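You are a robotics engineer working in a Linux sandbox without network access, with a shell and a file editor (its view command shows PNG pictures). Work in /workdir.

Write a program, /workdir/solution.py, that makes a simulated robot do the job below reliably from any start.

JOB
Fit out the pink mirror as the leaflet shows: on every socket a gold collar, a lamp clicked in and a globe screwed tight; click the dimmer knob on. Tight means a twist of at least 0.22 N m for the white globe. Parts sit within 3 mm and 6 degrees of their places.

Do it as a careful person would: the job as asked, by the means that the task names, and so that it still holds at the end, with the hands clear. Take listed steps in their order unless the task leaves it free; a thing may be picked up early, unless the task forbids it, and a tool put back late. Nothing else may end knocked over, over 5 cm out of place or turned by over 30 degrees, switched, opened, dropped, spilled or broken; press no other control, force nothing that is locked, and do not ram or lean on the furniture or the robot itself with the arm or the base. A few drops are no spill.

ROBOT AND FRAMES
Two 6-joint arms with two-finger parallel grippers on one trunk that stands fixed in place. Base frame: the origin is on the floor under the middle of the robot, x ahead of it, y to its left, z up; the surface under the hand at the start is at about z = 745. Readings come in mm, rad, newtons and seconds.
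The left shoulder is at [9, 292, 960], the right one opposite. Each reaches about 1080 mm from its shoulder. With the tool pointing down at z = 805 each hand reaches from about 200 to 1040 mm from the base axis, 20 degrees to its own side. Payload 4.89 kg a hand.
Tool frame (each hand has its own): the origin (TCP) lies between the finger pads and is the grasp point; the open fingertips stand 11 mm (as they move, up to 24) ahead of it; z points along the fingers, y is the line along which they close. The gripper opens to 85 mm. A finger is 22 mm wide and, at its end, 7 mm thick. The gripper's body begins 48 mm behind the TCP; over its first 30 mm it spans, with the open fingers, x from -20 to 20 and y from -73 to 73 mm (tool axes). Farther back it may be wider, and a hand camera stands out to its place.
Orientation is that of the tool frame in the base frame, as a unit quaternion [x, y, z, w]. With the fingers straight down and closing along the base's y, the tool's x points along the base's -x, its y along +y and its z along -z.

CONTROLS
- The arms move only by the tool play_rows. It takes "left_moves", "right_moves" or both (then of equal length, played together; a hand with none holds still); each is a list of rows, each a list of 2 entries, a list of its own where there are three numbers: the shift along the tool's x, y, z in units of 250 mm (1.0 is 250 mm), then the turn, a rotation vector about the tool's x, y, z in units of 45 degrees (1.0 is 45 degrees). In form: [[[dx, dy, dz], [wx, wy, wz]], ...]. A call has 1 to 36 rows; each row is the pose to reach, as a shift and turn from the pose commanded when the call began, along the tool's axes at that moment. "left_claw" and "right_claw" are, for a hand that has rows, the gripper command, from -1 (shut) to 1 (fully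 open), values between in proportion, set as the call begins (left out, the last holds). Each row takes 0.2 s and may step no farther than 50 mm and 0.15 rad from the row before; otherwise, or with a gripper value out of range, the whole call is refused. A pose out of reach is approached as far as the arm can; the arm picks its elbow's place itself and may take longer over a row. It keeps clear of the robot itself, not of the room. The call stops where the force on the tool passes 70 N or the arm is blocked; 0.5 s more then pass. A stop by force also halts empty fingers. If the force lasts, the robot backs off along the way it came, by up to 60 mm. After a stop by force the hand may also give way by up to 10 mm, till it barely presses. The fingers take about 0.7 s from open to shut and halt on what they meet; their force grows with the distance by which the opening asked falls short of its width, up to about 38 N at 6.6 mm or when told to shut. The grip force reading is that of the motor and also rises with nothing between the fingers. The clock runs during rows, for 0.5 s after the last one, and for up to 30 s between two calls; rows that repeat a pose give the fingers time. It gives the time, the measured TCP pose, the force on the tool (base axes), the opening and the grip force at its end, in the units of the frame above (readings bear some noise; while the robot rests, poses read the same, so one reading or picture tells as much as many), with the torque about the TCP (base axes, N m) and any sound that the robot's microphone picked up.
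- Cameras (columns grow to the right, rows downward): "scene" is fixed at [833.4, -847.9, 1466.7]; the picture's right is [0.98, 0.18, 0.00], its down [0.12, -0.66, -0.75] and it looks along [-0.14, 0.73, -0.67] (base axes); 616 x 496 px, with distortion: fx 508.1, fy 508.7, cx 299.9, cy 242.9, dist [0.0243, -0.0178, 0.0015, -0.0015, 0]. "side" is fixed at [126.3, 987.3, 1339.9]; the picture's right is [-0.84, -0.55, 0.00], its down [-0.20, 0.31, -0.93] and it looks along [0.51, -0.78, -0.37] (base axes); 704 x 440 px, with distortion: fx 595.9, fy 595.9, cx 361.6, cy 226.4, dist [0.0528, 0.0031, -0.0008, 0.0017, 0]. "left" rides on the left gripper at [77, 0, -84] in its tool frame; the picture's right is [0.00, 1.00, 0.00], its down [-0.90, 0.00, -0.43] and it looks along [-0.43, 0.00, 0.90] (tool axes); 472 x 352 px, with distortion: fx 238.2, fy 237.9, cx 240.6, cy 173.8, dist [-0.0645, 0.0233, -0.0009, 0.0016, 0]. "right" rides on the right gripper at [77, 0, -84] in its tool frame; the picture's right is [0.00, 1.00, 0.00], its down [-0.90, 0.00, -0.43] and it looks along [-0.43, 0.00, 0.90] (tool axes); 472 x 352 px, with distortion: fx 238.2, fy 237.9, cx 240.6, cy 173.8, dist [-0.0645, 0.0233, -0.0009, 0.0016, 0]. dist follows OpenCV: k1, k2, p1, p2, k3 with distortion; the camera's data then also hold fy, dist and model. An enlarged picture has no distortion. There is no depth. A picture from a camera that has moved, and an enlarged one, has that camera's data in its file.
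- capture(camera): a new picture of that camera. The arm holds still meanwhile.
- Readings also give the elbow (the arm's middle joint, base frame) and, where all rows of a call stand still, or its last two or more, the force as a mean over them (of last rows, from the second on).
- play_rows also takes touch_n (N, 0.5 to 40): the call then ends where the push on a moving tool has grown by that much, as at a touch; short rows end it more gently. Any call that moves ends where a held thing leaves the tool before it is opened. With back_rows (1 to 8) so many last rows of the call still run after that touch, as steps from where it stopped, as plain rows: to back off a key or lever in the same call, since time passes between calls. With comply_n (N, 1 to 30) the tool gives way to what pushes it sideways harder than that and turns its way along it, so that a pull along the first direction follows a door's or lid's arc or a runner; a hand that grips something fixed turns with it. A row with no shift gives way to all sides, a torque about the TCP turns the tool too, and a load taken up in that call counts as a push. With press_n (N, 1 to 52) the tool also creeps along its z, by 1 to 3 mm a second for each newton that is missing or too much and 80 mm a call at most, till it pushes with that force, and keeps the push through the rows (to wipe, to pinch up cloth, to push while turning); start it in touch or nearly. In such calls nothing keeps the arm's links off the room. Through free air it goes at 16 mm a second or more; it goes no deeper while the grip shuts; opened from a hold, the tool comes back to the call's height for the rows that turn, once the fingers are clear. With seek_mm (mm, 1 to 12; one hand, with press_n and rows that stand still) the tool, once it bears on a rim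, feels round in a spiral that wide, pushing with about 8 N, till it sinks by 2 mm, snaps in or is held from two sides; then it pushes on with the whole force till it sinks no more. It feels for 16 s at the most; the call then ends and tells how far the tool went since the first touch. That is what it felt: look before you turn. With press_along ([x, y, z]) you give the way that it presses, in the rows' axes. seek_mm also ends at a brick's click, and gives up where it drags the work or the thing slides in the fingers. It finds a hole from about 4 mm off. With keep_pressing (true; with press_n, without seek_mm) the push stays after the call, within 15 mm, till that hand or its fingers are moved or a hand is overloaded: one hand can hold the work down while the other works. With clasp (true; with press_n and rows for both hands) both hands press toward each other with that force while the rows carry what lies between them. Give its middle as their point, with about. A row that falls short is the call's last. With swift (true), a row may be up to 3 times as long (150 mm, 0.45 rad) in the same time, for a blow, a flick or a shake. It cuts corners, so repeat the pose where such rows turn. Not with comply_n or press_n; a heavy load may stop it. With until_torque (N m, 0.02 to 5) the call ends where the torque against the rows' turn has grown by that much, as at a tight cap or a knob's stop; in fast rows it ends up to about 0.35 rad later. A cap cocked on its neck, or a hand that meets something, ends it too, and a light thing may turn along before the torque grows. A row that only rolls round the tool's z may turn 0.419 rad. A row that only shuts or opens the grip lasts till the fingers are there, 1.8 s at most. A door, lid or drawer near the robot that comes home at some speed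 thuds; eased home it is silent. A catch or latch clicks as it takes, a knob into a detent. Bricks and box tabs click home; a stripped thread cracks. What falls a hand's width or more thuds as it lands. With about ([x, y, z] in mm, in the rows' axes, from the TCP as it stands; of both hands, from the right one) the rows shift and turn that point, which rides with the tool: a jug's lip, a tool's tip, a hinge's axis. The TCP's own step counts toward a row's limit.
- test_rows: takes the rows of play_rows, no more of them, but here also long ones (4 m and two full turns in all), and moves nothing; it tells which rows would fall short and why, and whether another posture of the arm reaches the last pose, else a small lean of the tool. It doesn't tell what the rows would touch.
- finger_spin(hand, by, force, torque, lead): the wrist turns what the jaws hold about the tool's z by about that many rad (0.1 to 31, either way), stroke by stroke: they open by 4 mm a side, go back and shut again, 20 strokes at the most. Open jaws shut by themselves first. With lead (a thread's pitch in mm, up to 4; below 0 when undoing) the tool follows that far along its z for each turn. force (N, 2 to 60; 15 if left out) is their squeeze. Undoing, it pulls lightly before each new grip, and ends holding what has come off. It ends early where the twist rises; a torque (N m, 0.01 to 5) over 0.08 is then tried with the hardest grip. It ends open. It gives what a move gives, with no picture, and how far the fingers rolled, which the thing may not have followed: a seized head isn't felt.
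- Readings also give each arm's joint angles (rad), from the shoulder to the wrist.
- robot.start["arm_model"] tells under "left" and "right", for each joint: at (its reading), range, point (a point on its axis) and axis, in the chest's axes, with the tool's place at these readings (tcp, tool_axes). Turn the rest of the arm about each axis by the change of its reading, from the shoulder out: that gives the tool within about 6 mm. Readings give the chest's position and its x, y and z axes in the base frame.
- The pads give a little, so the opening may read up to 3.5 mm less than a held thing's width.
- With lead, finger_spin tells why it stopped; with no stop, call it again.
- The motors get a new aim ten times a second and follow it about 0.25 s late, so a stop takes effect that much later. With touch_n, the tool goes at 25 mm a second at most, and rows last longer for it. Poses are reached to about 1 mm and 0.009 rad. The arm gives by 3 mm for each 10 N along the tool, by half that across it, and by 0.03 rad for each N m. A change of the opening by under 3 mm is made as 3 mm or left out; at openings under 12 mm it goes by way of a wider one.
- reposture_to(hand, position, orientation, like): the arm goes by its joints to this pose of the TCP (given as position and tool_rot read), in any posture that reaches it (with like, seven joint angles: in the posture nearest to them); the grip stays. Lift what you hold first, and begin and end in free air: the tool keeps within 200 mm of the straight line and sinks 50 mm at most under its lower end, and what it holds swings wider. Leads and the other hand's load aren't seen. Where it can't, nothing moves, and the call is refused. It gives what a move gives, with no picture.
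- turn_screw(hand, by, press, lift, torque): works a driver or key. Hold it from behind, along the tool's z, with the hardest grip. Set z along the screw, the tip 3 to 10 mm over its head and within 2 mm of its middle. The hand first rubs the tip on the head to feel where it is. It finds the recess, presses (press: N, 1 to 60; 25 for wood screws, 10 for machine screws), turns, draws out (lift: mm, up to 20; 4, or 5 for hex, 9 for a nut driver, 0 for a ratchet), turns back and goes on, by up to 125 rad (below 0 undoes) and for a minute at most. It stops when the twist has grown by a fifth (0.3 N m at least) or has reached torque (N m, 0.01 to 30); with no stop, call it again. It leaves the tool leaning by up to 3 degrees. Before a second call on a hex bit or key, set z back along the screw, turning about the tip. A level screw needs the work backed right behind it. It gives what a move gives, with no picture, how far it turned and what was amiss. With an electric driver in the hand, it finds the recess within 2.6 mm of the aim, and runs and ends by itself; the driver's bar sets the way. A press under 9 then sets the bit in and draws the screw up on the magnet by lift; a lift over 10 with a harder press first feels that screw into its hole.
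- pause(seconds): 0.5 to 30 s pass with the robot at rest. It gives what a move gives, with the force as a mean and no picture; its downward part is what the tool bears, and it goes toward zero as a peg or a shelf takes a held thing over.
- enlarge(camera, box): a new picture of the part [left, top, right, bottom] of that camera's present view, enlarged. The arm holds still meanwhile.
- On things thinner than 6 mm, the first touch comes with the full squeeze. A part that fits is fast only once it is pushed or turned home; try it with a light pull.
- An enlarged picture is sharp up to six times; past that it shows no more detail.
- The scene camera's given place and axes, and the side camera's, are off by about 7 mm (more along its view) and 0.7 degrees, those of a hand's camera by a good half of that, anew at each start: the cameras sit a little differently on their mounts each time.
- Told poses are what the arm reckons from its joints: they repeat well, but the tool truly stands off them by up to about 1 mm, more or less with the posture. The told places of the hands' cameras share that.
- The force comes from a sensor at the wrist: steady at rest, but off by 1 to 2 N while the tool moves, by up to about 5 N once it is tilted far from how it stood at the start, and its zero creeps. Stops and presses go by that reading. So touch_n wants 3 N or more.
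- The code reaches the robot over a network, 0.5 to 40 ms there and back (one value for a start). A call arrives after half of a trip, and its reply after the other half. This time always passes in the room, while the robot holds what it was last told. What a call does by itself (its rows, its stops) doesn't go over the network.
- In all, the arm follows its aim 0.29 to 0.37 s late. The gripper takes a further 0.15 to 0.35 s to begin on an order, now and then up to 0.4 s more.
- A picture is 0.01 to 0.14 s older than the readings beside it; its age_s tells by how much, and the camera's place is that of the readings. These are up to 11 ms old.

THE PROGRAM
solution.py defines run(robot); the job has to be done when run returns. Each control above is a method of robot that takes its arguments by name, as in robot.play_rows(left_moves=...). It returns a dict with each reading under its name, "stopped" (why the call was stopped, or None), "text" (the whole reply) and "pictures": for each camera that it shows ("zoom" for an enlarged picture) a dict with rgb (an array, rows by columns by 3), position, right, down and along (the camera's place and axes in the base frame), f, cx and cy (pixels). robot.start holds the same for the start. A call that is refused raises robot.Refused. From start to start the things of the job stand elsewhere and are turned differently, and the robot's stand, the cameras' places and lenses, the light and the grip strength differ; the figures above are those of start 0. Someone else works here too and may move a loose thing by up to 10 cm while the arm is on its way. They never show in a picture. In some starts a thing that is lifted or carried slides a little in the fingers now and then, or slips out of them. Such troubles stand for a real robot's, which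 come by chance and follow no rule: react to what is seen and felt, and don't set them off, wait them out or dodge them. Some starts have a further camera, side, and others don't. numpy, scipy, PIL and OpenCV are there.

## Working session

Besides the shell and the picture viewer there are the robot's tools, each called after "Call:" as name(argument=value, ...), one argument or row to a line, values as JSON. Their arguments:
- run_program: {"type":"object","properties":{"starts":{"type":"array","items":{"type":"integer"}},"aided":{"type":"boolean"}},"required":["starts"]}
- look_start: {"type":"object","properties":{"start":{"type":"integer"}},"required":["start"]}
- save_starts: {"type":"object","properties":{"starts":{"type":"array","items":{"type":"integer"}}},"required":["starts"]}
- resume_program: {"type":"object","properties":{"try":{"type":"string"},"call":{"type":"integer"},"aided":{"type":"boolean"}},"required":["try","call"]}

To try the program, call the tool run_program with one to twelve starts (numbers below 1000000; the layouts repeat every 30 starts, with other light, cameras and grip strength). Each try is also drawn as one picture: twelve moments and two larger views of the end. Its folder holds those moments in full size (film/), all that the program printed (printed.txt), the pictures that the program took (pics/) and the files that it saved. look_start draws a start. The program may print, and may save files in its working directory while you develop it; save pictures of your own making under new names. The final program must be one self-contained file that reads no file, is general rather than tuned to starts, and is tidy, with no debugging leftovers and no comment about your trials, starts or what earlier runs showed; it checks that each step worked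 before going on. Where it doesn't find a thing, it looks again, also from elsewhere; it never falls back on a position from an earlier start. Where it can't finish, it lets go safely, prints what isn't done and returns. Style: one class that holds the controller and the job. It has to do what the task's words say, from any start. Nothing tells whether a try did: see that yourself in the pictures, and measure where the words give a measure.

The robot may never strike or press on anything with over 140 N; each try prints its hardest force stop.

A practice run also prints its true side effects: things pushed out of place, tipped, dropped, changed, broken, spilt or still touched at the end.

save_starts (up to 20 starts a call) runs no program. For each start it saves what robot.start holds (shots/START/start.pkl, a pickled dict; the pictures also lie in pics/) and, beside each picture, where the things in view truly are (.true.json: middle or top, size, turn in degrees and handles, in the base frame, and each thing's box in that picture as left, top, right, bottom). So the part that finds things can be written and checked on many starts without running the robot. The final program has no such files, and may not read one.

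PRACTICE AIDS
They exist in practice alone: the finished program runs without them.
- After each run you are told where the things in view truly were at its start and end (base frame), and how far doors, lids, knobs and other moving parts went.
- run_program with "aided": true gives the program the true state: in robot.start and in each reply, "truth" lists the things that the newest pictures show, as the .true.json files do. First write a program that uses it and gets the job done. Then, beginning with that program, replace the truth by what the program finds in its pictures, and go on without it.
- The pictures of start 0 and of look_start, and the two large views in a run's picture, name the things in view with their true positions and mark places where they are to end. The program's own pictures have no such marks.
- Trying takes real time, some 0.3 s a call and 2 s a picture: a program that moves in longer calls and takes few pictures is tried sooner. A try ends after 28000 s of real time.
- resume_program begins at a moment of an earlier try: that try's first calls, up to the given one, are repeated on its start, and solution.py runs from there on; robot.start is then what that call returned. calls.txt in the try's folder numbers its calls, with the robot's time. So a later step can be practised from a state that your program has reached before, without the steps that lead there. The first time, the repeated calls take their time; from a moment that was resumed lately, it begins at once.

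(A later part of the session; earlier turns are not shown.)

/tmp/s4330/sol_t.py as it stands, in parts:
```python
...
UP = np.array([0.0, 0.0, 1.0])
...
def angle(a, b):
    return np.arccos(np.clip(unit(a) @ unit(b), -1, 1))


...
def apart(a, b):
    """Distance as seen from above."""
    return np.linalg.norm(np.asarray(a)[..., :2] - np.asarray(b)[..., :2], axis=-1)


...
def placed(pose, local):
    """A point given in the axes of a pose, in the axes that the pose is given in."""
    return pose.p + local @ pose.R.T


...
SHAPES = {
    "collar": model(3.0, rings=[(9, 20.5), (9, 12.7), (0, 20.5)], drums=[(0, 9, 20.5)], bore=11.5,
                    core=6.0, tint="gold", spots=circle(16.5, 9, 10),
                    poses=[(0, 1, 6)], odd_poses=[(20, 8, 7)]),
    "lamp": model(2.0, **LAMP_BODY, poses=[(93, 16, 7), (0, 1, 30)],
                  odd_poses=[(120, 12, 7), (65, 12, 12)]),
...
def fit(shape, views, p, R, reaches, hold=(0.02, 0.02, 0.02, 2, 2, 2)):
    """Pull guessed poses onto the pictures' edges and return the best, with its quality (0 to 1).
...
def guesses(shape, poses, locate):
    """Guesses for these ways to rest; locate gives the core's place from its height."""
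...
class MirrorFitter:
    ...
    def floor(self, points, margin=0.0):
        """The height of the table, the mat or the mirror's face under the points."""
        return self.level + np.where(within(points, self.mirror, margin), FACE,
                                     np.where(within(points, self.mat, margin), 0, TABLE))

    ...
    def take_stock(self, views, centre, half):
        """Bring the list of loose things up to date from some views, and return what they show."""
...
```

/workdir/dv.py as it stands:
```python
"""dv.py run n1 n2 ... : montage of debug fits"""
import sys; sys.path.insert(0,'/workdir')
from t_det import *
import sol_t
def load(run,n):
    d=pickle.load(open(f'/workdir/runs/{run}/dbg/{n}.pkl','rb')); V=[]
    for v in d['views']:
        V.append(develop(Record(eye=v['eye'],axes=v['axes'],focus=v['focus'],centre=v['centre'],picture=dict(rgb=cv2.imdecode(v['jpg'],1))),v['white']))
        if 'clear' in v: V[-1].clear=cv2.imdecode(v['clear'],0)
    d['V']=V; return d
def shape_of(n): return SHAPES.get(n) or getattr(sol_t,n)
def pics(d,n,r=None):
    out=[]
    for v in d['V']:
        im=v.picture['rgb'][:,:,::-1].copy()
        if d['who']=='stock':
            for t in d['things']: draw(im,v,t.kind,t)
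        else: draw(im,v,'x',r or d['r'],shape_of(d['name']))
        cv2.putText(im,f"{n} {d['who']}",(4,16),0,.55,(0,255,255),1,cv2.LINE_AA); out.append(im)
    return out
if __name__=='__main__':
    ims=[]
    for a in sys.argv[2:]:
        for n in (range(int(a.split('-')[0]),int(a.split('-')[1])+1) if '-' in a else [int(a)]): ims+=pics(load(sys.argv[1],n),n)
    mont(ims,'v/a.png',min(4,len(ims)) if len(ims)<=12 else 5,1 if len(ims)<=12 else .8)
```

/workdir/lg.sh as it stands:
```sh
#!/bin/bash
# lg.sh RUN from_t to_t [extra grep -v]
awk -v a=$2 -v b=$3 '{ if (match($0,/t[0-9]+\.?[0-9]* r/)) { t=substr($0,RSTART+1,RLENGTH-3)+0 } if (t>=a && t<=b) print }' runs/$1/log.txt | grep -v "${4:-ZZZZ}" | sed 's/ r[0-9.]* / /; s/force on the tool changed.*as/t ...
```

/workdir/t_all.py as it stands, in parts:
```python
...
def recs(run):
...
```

View /workdir/v/a.png

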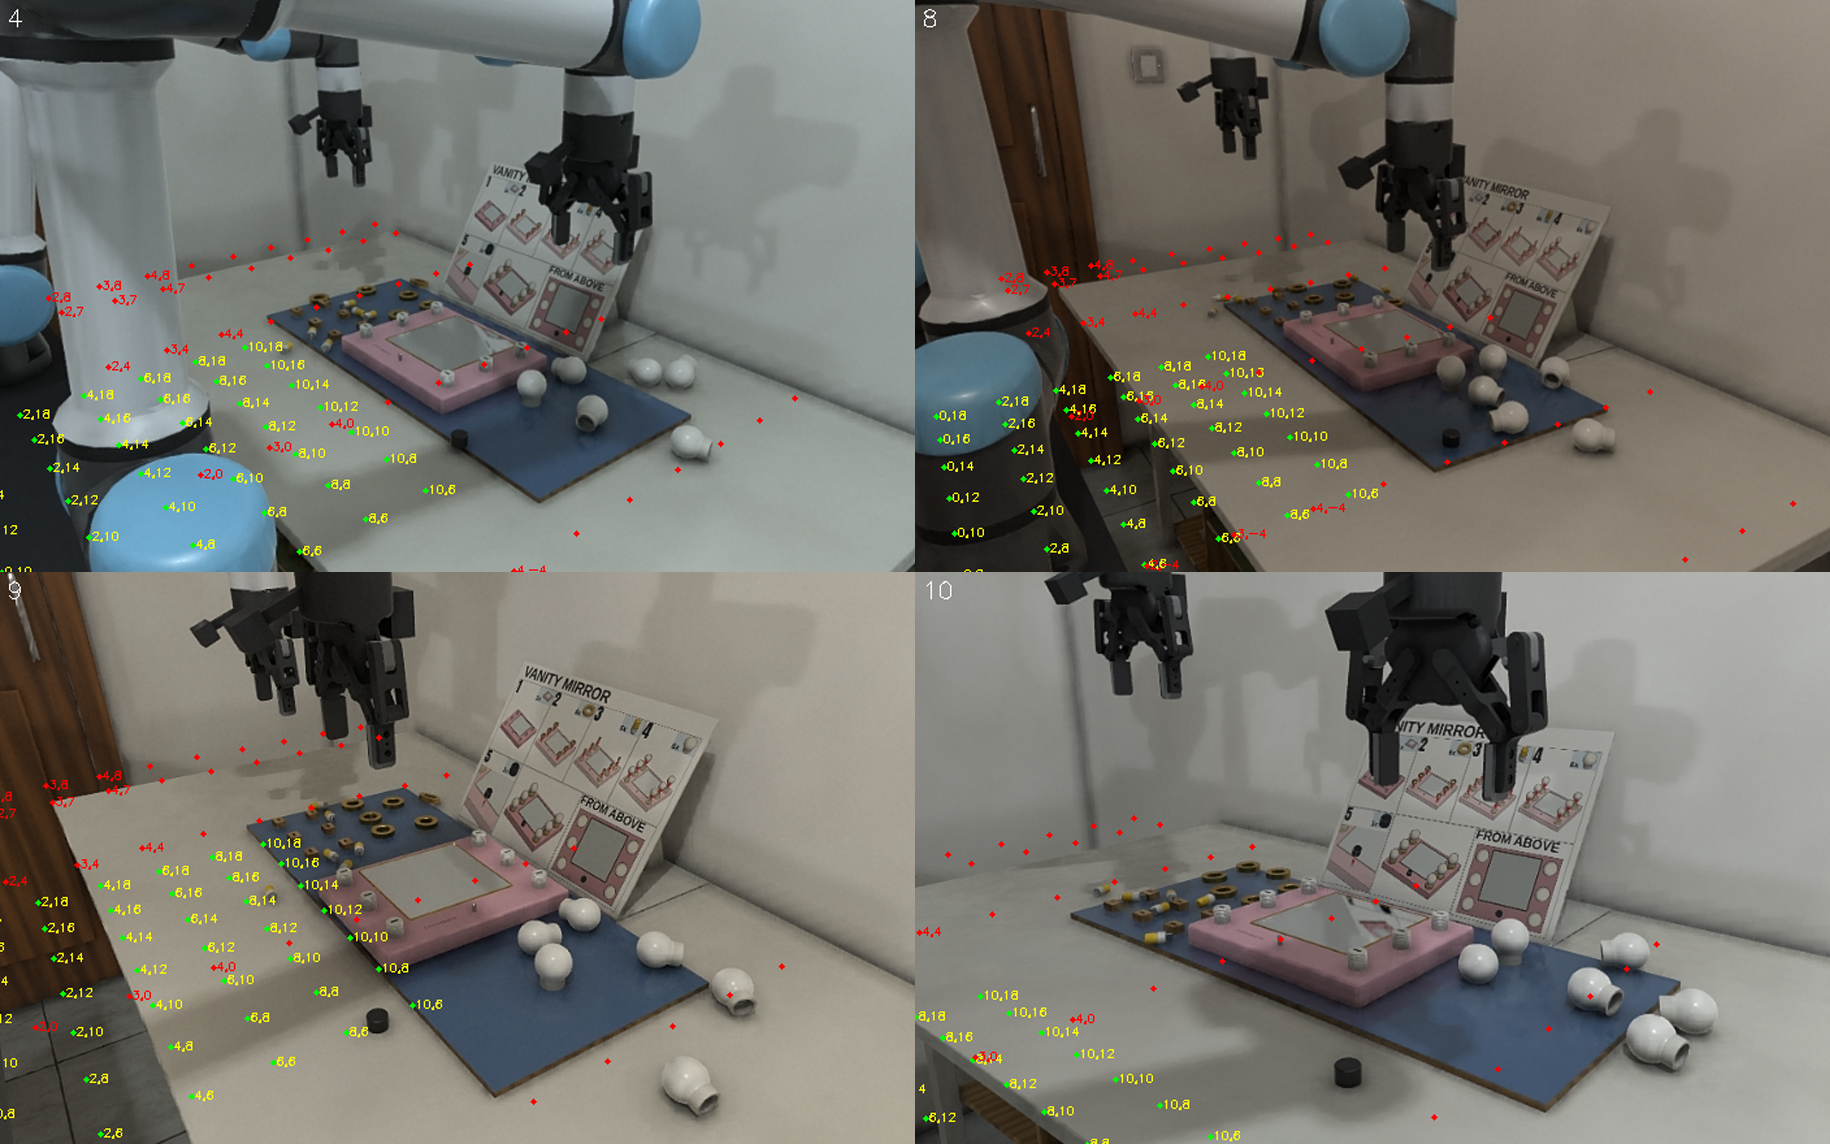

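```bash
cd /workdir; W=175 ./lg.sh 017_start43 558 604 | grep -v 'look_down\|park' | head -50;  W=175 ./lg.sh 017_start43 604 1300 | grep 'pick lamp \[5[34]\|TROUBLE.*\(lamp\)'
```

```text
@t558 fit_one lamp vacant [2 4 5] known 3 ck 557.7
 STOCK75 h[514 404 764] 0 q0.53; h[576 405 764] 0 q0.51; l[539 457 757] 82 q0.49
@t567 pick lamp [539.4 456.8 757.5] tilt 82 left shift cost 2.2 lean 0 open 28 place None
 #384 t570.6 travel<pick l n12 claw=-0.34 p[546.7 460.8 826.3] F[-0.3 0.5 -0.7] T0.04 w27.5/0 q0.13 ['hardest press of base trunk or arm so far: 49 N' 'stops so far: 6 the har
 FIT76 pick lamp q0.39 d[ 0. -0.2 -0. ] tilt0.6
 #386 t573.3 feel<pick l n10 touch_n=5 p[546.9 460.4 778.6] F[-0.2 0.2 -0.8] T0.04 w27.5/0 q0.13 ['hardest press of base trunk or arm so far: 49 N' 'stops so far: 6 the hardes
 #387 t574.5 set_grip<close_on l n1 claw=-1.0 p[547.0 460.4 782.1] F[-1.3 -0.6 9.0] T0.03 w0.0/20 q0.13 ['hardest press of base trunk or arm so far: 49 N' 'stops so far: 6 the
@t574 TROUBLE RuntimeError the left hand did not get the lamp
 #388 t576.7 set_grip<let_go l n1 claw=-0.25 p[546.9 460.3 782.4] F[0.3 0.1 -1.2] T0.03 w32.0/0 q0.13 ['hardest press of base trunk or arm so far: 49 N' 'stops so far: 6 the h
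 #389 t577.7 let_go<free_hands l n2 p[547.0 460.2 823.2] F[0.4 0.7 -0.9] T0.02 w32.0/0 q0.13 ['hardest press of base trunk or arm so far: 49 N' 'stops so far: 6 the hardest at
@t578 fit_one lamp vacant [2 4 5] known 3 ck 577.7
 STOCK77 h[575 405 763] 0 q0.54; h[514 405 763] 0 q0.53; l[540 457 753] 88 q0.52
@t582 pick lamp [540.3 456.6 753.1] tilt 88 left shift cost 10.7 lean 24 open 21 place None
 #394 t585.6 travel<pick l n11 claw=-0.51 p[555.0 466.3 821.5] F[0.1 -0.5 -0.7] T-0.02 w21.2/0 q0.23 ['hardest press of base trunk or arm so far: 49 N' 'stops so far: 6 the ha
 FIT78 pick lamp q0.60 d[ 0.4 0.7 -0. ] tilt0.5
 #396 t588.2 feel<pick l n10 touch_n=5 p[555.6 467.3 773.5] F[-0.7 -0.8 -0.6] T-0.01 w21.2/0 q0.23 ['hardest press of base trunk or arm so far: 49 N' 'stops so far: 6 the hard
 #397 t589.6 set_grip<close_on l n1 claw=-1.0 p[557.3 468.4 777.7] F[1.9 1.3 8.8] T-0.01 w0.0/21 q0.23 ['hardest press of base trunk or arm so far: 49 N' 'stops so far: 6 the 
@t590 TROUBLE RuntimeError the left hand did not get the lamp
 #398 t591.4 set_grip<let_go l n1 claw=-0.25 p[557.4 468.5 778.0] F[0.1 -0.8 -1.3] T-0.04 w32.0/0 q0.23 ['hardest press of base trunk or arm so far: 49 N' 'stops so far: 6 the
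 #399 t592.4 let_go<free_hands l n2 p[569.6 478.6 814.9] F[0.0 -0.7 -1.2] T-0.04 w32.0/0 q0.23 ['hardest press of base trunk or arm so far: 49 N' 'stops so far: 6 the hardest 
@t592 fit_one lamp vacant [2 4 5] known 3 ck 592.4
 STOCK79 h[514 404 764] 0 q0.49; l[541 454 752] 85 q0.48; h[575 405 764] 0 q0.44
@t597 pick lamp [541.5 454.5 751.7] tilt 85 left pass cost 65.1 lean 0 open 28 place 2
 #404 t599.4 travel<pick l n7 claw=-0.34 p[525.9 446.2 820.1] F[0.1 0.3 -0.9] T0.03 w28.0/0 q0.11 ['hardest press of base trunk or arm so far: 49 N' 'stops so far: 6 the harde
 FIT80 pick lamp q0.51 d[0.5 0.6 0. ] tilt0.3
 #406 t602.2 feel<pick l n10 touch_n=5 p[526.0 447.1 777.3] F[0.3 0.8 0.7] T0.05 w28.0/0 q0.10 row 10 (left) touche trunk or arm so far: 49 N' 'stops so far: 6 the hardest at 
@t602 TROUBLE RuntimeError the fingers met something beside the lamp
 #407 t603.4 set_grip<let_go l n1 claw=-0.04 p[525.9 447.0 777.3] F[0.2 0.2 -0.3] T0.05 w40.8/0 q0.10 ['hardest press of base trunk or arm so far: 49 N' 'stops so far: 6 the h
@t604 fit_one lamp vacant [2 4 5] known 3 ck 604.4
@t1181 pick lamp [540.3 454.7 757.2] tilt 84 left shift cost 3.5 lean 0 open 28 place None
@t1189 TROUBLE RuntimeError the left hand did not get the lamp
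```

```bash
cd /workdir; python3 dv.py 017_start43 75-80; grep -n 'pick lamp \[540.3 454.7' -A4 runs/017_start43/log.txt | cut -c1-150
```

```text
785:@t1181 r1526 pick lamp [540.3 454.7 757.2] tilt 84 left shift cost 3.5 lean 0 open 28 place None
786-  #687 t1184.7 r3.3 travel<pick l n12 claw=-0.34 p[548.1, 459.1, 828.2] F[0.2, 0.4, -1.1] T0.05 w27.5/0 q0.12  ['hardest press of base, trunk or a
787-  FIT164 pick lamp q0.44 d[-0.2 -0.7 -0. ] tilt1.0
788-  #689 t1187.3 r2.7 feel<pick l n10 touch_n=5 p[548.4, 458.0, 780.0] F[0.4, 0.4, -0.9] T0.06 w27.5/0 q0.13  ['hardest press of base, trunk or arm 
789-  #690 t1188.7 r1.8 set_grip<close_on l n1 claw=-1.0 p[549.0, 458.3, 782.3] F[-0.4, 0.1, 4.7] T0.05 w0.0/20 q0.13  ['hardest press of base, trunk 
```

View /workdir/v/a.png

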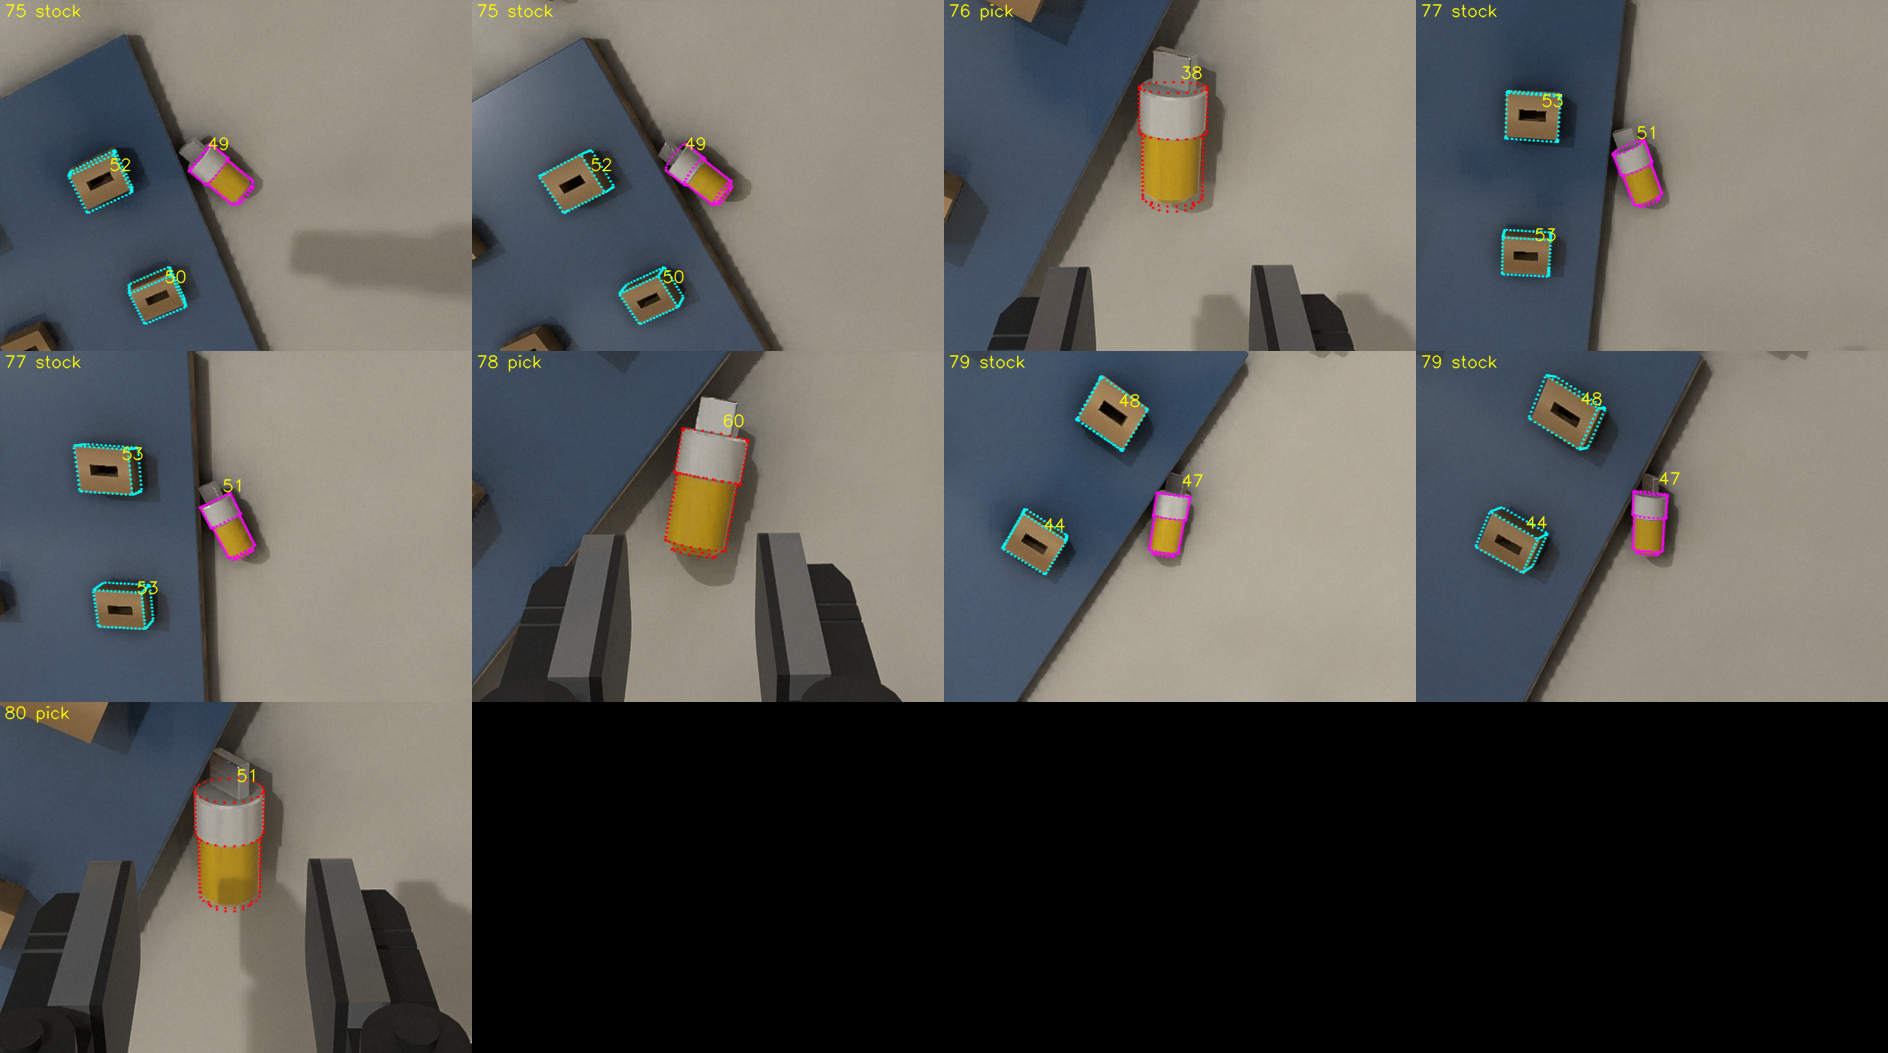

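```bash
cd /workdir; cat > t_snap.py <<'E'
from t_all import *
for run in sys.argv[1:]:
    for n,j,V,centre,half in recs(run):
        if len(V)<2: continue
        j.things=[]
        for t in j.take_stock(V,centre,half):
            if t.kind in('holder','globe') or apart(t.core,centre)>30: continue
            sh=SHAPES[t.kind]; fl=j.floor(t.core); eye=np.mean([v.eye for v in V],0)
            loc=lambda h: eye+(t.core-eye)*(fl+h-eye[2])/(t.core-eye)[2]
            r=fit(sh,V,*guesses(sh,sh.poses[:2 if t.kind=='lamp' else 1],loc),(3,1.5,.8),(0.02,0.02,300,2e4,2e4,2))
            c=placed(r,UP*sh.core)
            print(run[:3],n,t.kind[0],t.core.round(),'free q%.2f h%.1f t%.0f'%(t.quality,t.core[2]-fl,np.degrees(angle(t.R[:,2],UP))),'held dq%.2f h%.1f t%.0f'%(r.quality-t.quality,c[2]-fl,np.degrees(angle(r.R[:,2],UP))))
E
python3 t_snap.py 017_start43 016_start36 > /tmp/s1.txt & python3 t_snap.py 015_start33 014_start2 013_start0 > /tmp/s2.txt; wait; cat /tmp/s1.txt /tmp/s2.txt | sed 's/  */ /g; s/\. / /g' | awk '{k=$3 $4 $5; if (c[k]++<2) print}' | sort -k3,3 -s | cut -c1-100
```

```text
017 13 c [654 276 759.] free q0.68 h5.8 t0 held dq-0.01 h6.0 t0
017 15 c [757 166 759.] free q0.58 h5.3 t0 held dq-0.02 h6.0 t0
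017 20 c [751 358 760.] free q0.50 h6.8 t0 held dq-0.02 h6.0 t0
017 25 c [656 333 762.] free q0.51 h8.1 t0 held dq-0.05 h6.0 t0
017 30 c [744 261 760.] free q0.48 h6.2 t0 held dq0.00 h6.0 t0
017 35 c [586 371 760.] free q0.67 h6.4 t0 held dq-0.02 h6.0 t0
017 40 c [716 448 757.] free q0.51 h12.6 t19 held dq-0.16 h6.0 t0
016 13 c [755 112 760.] free q0.60 h6.2 t0 held dq-0.05 h6.0 t0
016 18 c [830 112 760.] free q0.55 h6.8 t0 held dq-0.03 h6.0 t0
016 23 c [830 184 760.] free q0.48 h5.9 t0 held dq0.01 h6.0 t0
016 28 c [742 274 760.] free q0.56 h6.2 t0 held dq0.01 h6.0 t0
016 33 c [900 197 756.] free q0.71 h11.0 t16 held dq-0.41 h6.0 t0
016 35 c [523 203 751.] free q0.71 h6.3 t0 held dq-0.02 h6.0 t0
016 40 c [830 256 761.] free q0.57 h6.9 t0 held dq-0.02 h6.0 t0
015 13 c [683 171 760.] free q0.66 h6.2 t0 held dq-0.00 h6.0 t0
015 18 c [780 162 761.] free q0.50 h7.1 t0 held dq0.01 h6.0 t0
015 23 c [811 338 760.] free q0.59 h6.3 t0 held dq-0.01 h6.0 t0
015 28 c [823 240 760.] free q0.43 h6.0 t0 held dq-0.00 h6.0 t0
015 33 c [673 318 760.] free q0.55 h6.5 t0 held dq-0.01 h6.0 t0
015 38 c [741 240 760.] free q0.55 h6.0 t0 held dq0.00 h6.0 t0
014 13 c [807 110 759.] free q0.71 h5.9 t0 held dq-0.02 h6.0 t0
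014 18 c [813 174 760.] free q0.49 h6.7 t0 held dq-0.02 h6.0 t0
013 13 c [806 233 760.] free q0.49 h7.1 t0 held dq-0.02 h6.0 t0
013 18 c [918 240 760.] free q0.55 h6.3 t0 held dq-0.03 h6.0 t0
013 20 c [571 241 750.] free q0.57 h5.1 t0 held dq-0.03 h6.0 t0
014 48 k [ 641 -366 763.] free q0.65 h9.7 t0 held dq-0.10 h8.0 t0
013 96 k [ 605 -322 758.] free q0.71 h14.0 t28 held dq-0.46 h8.0 t0
013 110 k [ 603 -321 757.] free q0.36 h12.8 t16 held dq-0.06 h8.0 t0
017 45 l [622 425 760.] free q0.45 h7.0 t91 held dq-0.00 h7.0 t93
017 52 l [802 312 753.] free q0.62 h8.3 t115 held dq-0.31 h7.0 t93
017 59 l [491 329 762.] free q0.53 h8.9 t96 held dq-0.12 h7.0 t93
017 61 l [425 341 750.] free q0.59 h5.5 t95 held dq-0.08 h7.0 t93
017 62 l [424 340 751.] free q0.57 h6.9 t94 held dq-0.00 h7.0 t93
017 63 l [424 340 750.] free q0.56 h5.7 t93 held dq-0.02 h7.0 t93
017 64 l [425 340 750.] free q0.58 h5.8 t95 held dq-0.03 h7.0 t93
017 65 l [567 233 760.] free q0.53 h6.7 t92 held dq0.02 h7.0 t93
017 67 l [424 230 752.] free q0.53 h7.1 t95 held dq-0.02 h7.0 t93
017 74 l [425 341 749.] free q0.57 h4.8 t103 held dq-0.09 h7.0 t93
017 75 l [539 457 758.] free q0.48 h13.7 t80 held dq-0.10 h7.0 t93
017 77 l [540 457 753.] free q0.51 h8.7 t87 held dq-0.04 h7.0 t93
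017 79 l [541 454 752.] free q0.48 h7.2 t85 held dq0.04 h7.0 t93
017 94 l [425 340 750.] free q0.57 h5.8 t94 held dq-0.03 h7.0 t93
017 108 l [441 441 750.] free q0.55 h5.6 t93 held dq-0.01 h7.0 t93
017 149 l [424 341 750.] free q0.56 h5.2 t95 held dq-0.10 h7.0 t93
017 163 l [540 455 757.] free q0.50 h12.8 t84 held dq-0.11 h7.0 t93
017 178 l [441 440 752.] free q0.57 h7.3 t93 held dq-0.01 h7.0 t93
016 45 l [521 126 751.] free q0.53 h6.7 t92 held dq-0.01 h7.0 t93
016 52 l [900 255 755.] free q0.59 h9.9 t119 held dq-0.33 h7.0 t93
016 59 l [746 174 760.] free q0.51 h6.3 t93 held dq-0.03 h7.0 t93
016 66 l [755 217 760.] free q0.54 h6.4 t92 held dq-0.04 h7.0 t93
016 73 l [636 272 762.] free q0.58 h8.0 t91 held dq-0.04 h7.0 t93
016 75 l [520 282 751.] free q0.56 h6.4 t92 held dq-0.03 h7.0 t93
016 82 l [615 213 761.] free q0.53 h6.8 t94 held dq0.00 h7.0 t93
016 84 l [524 210 753.] free q0.50 h8.2 t107 held dq-0.06 h7.0 t93
016 86 l [525 210 750.] free q0.50 h5.7 t95 held dq0.01 h7.0 t93
016 88 l [525 210 751.] free q0.41 h6.0 t96 held dq-0.01 h7.0 t93
016 91 l [523 209 753.] free q0.48 h7.9 t88 held dq-0.03 h7.0 t93
015 43 l [625 306 783.] free q0.56 h29.6 t0 held dq-0.00 h30.0 t0
015 49 l [623 269 761.] free q0.64 h7.2 t93 held dq0.00 h7.0 t93
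015 51 l [543 380 751.] free q0.55 h6.4 t95 held dq-0.01 h7.0 t93
015 58 l [473 251 750.] free q0.42 h5.4 t93 held dq-0.07 h7.0 t93
015 62 l [474 251 751.] free q0.44 h6.4 t106 held dq-0.03 h7.0 t93
015 64 l [536 283 761.] free q0.60 h6.8 t94 held dq0.01 h7.0 t93
015 66 l [471 324 750.] free q0.52 h5.0 t95 held dq-0.10 h7.0 t93
015 68 l [471 324 751.] free q0.46 h6.6 t116 held dq-0.03 h7.0 t93
015 70 l [498 113 751.] free q0.52 h6.7 t89 held dq-0.06 h7.0 t93
015 72 l [472 101 751.] free q0.62 h6.8 t92 held dq-0.01 h7.0 t93
015 79 l [470 323 752.] free q0.46 h7.2 t94 held dq0.00 h7.0 t93
015 81 l [473 251 751.] free q0.48 h6.2 t95 held dq-0.00 h7.0 t93
015 83 l [628 351 754.] free q0.56 h8.8 t126 held dq-0.27 h7.0 t93
015 85 l [628 351 753.] free q0.59 h8.7 t129 held dq-0.31 h7.0 t93
015 116 l [471 323 750.] free q0.50 h5.6 t93 held dq-0.02 h7.0 t93
015 134 l [470 323 750.] free q0.56 h5.3 t94 held dq-0.08 h7.0 t93
014 23 l [605 141 751.] free q0.56 h6.7 t92 held dq-0.00 h7.0 t93
014 30 l [725 254 783.] free q0.58 h29.4 t0 held dq-0.03 h30.0 t0
013 25 l [859 278 760.] free q0.62 h7.0 t92 held dq-0.02 h7.0 t93
013 32 l [741 262 761.] free q0.62 h7.6 t92 held dq-0.01 h7.0 t93
013 34 l [571 259 751.] free q0.44 h6.6 t90 held dq-0.04 h7.0 t93
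013 38 l [569 18 770.] free q0.46 h26.1 t0 held dq-0.10 h30.0 t0
013 42 l [541 54 751.] free q0.48 h6.3 t91 held dq-0.04 h7.0 t93
```

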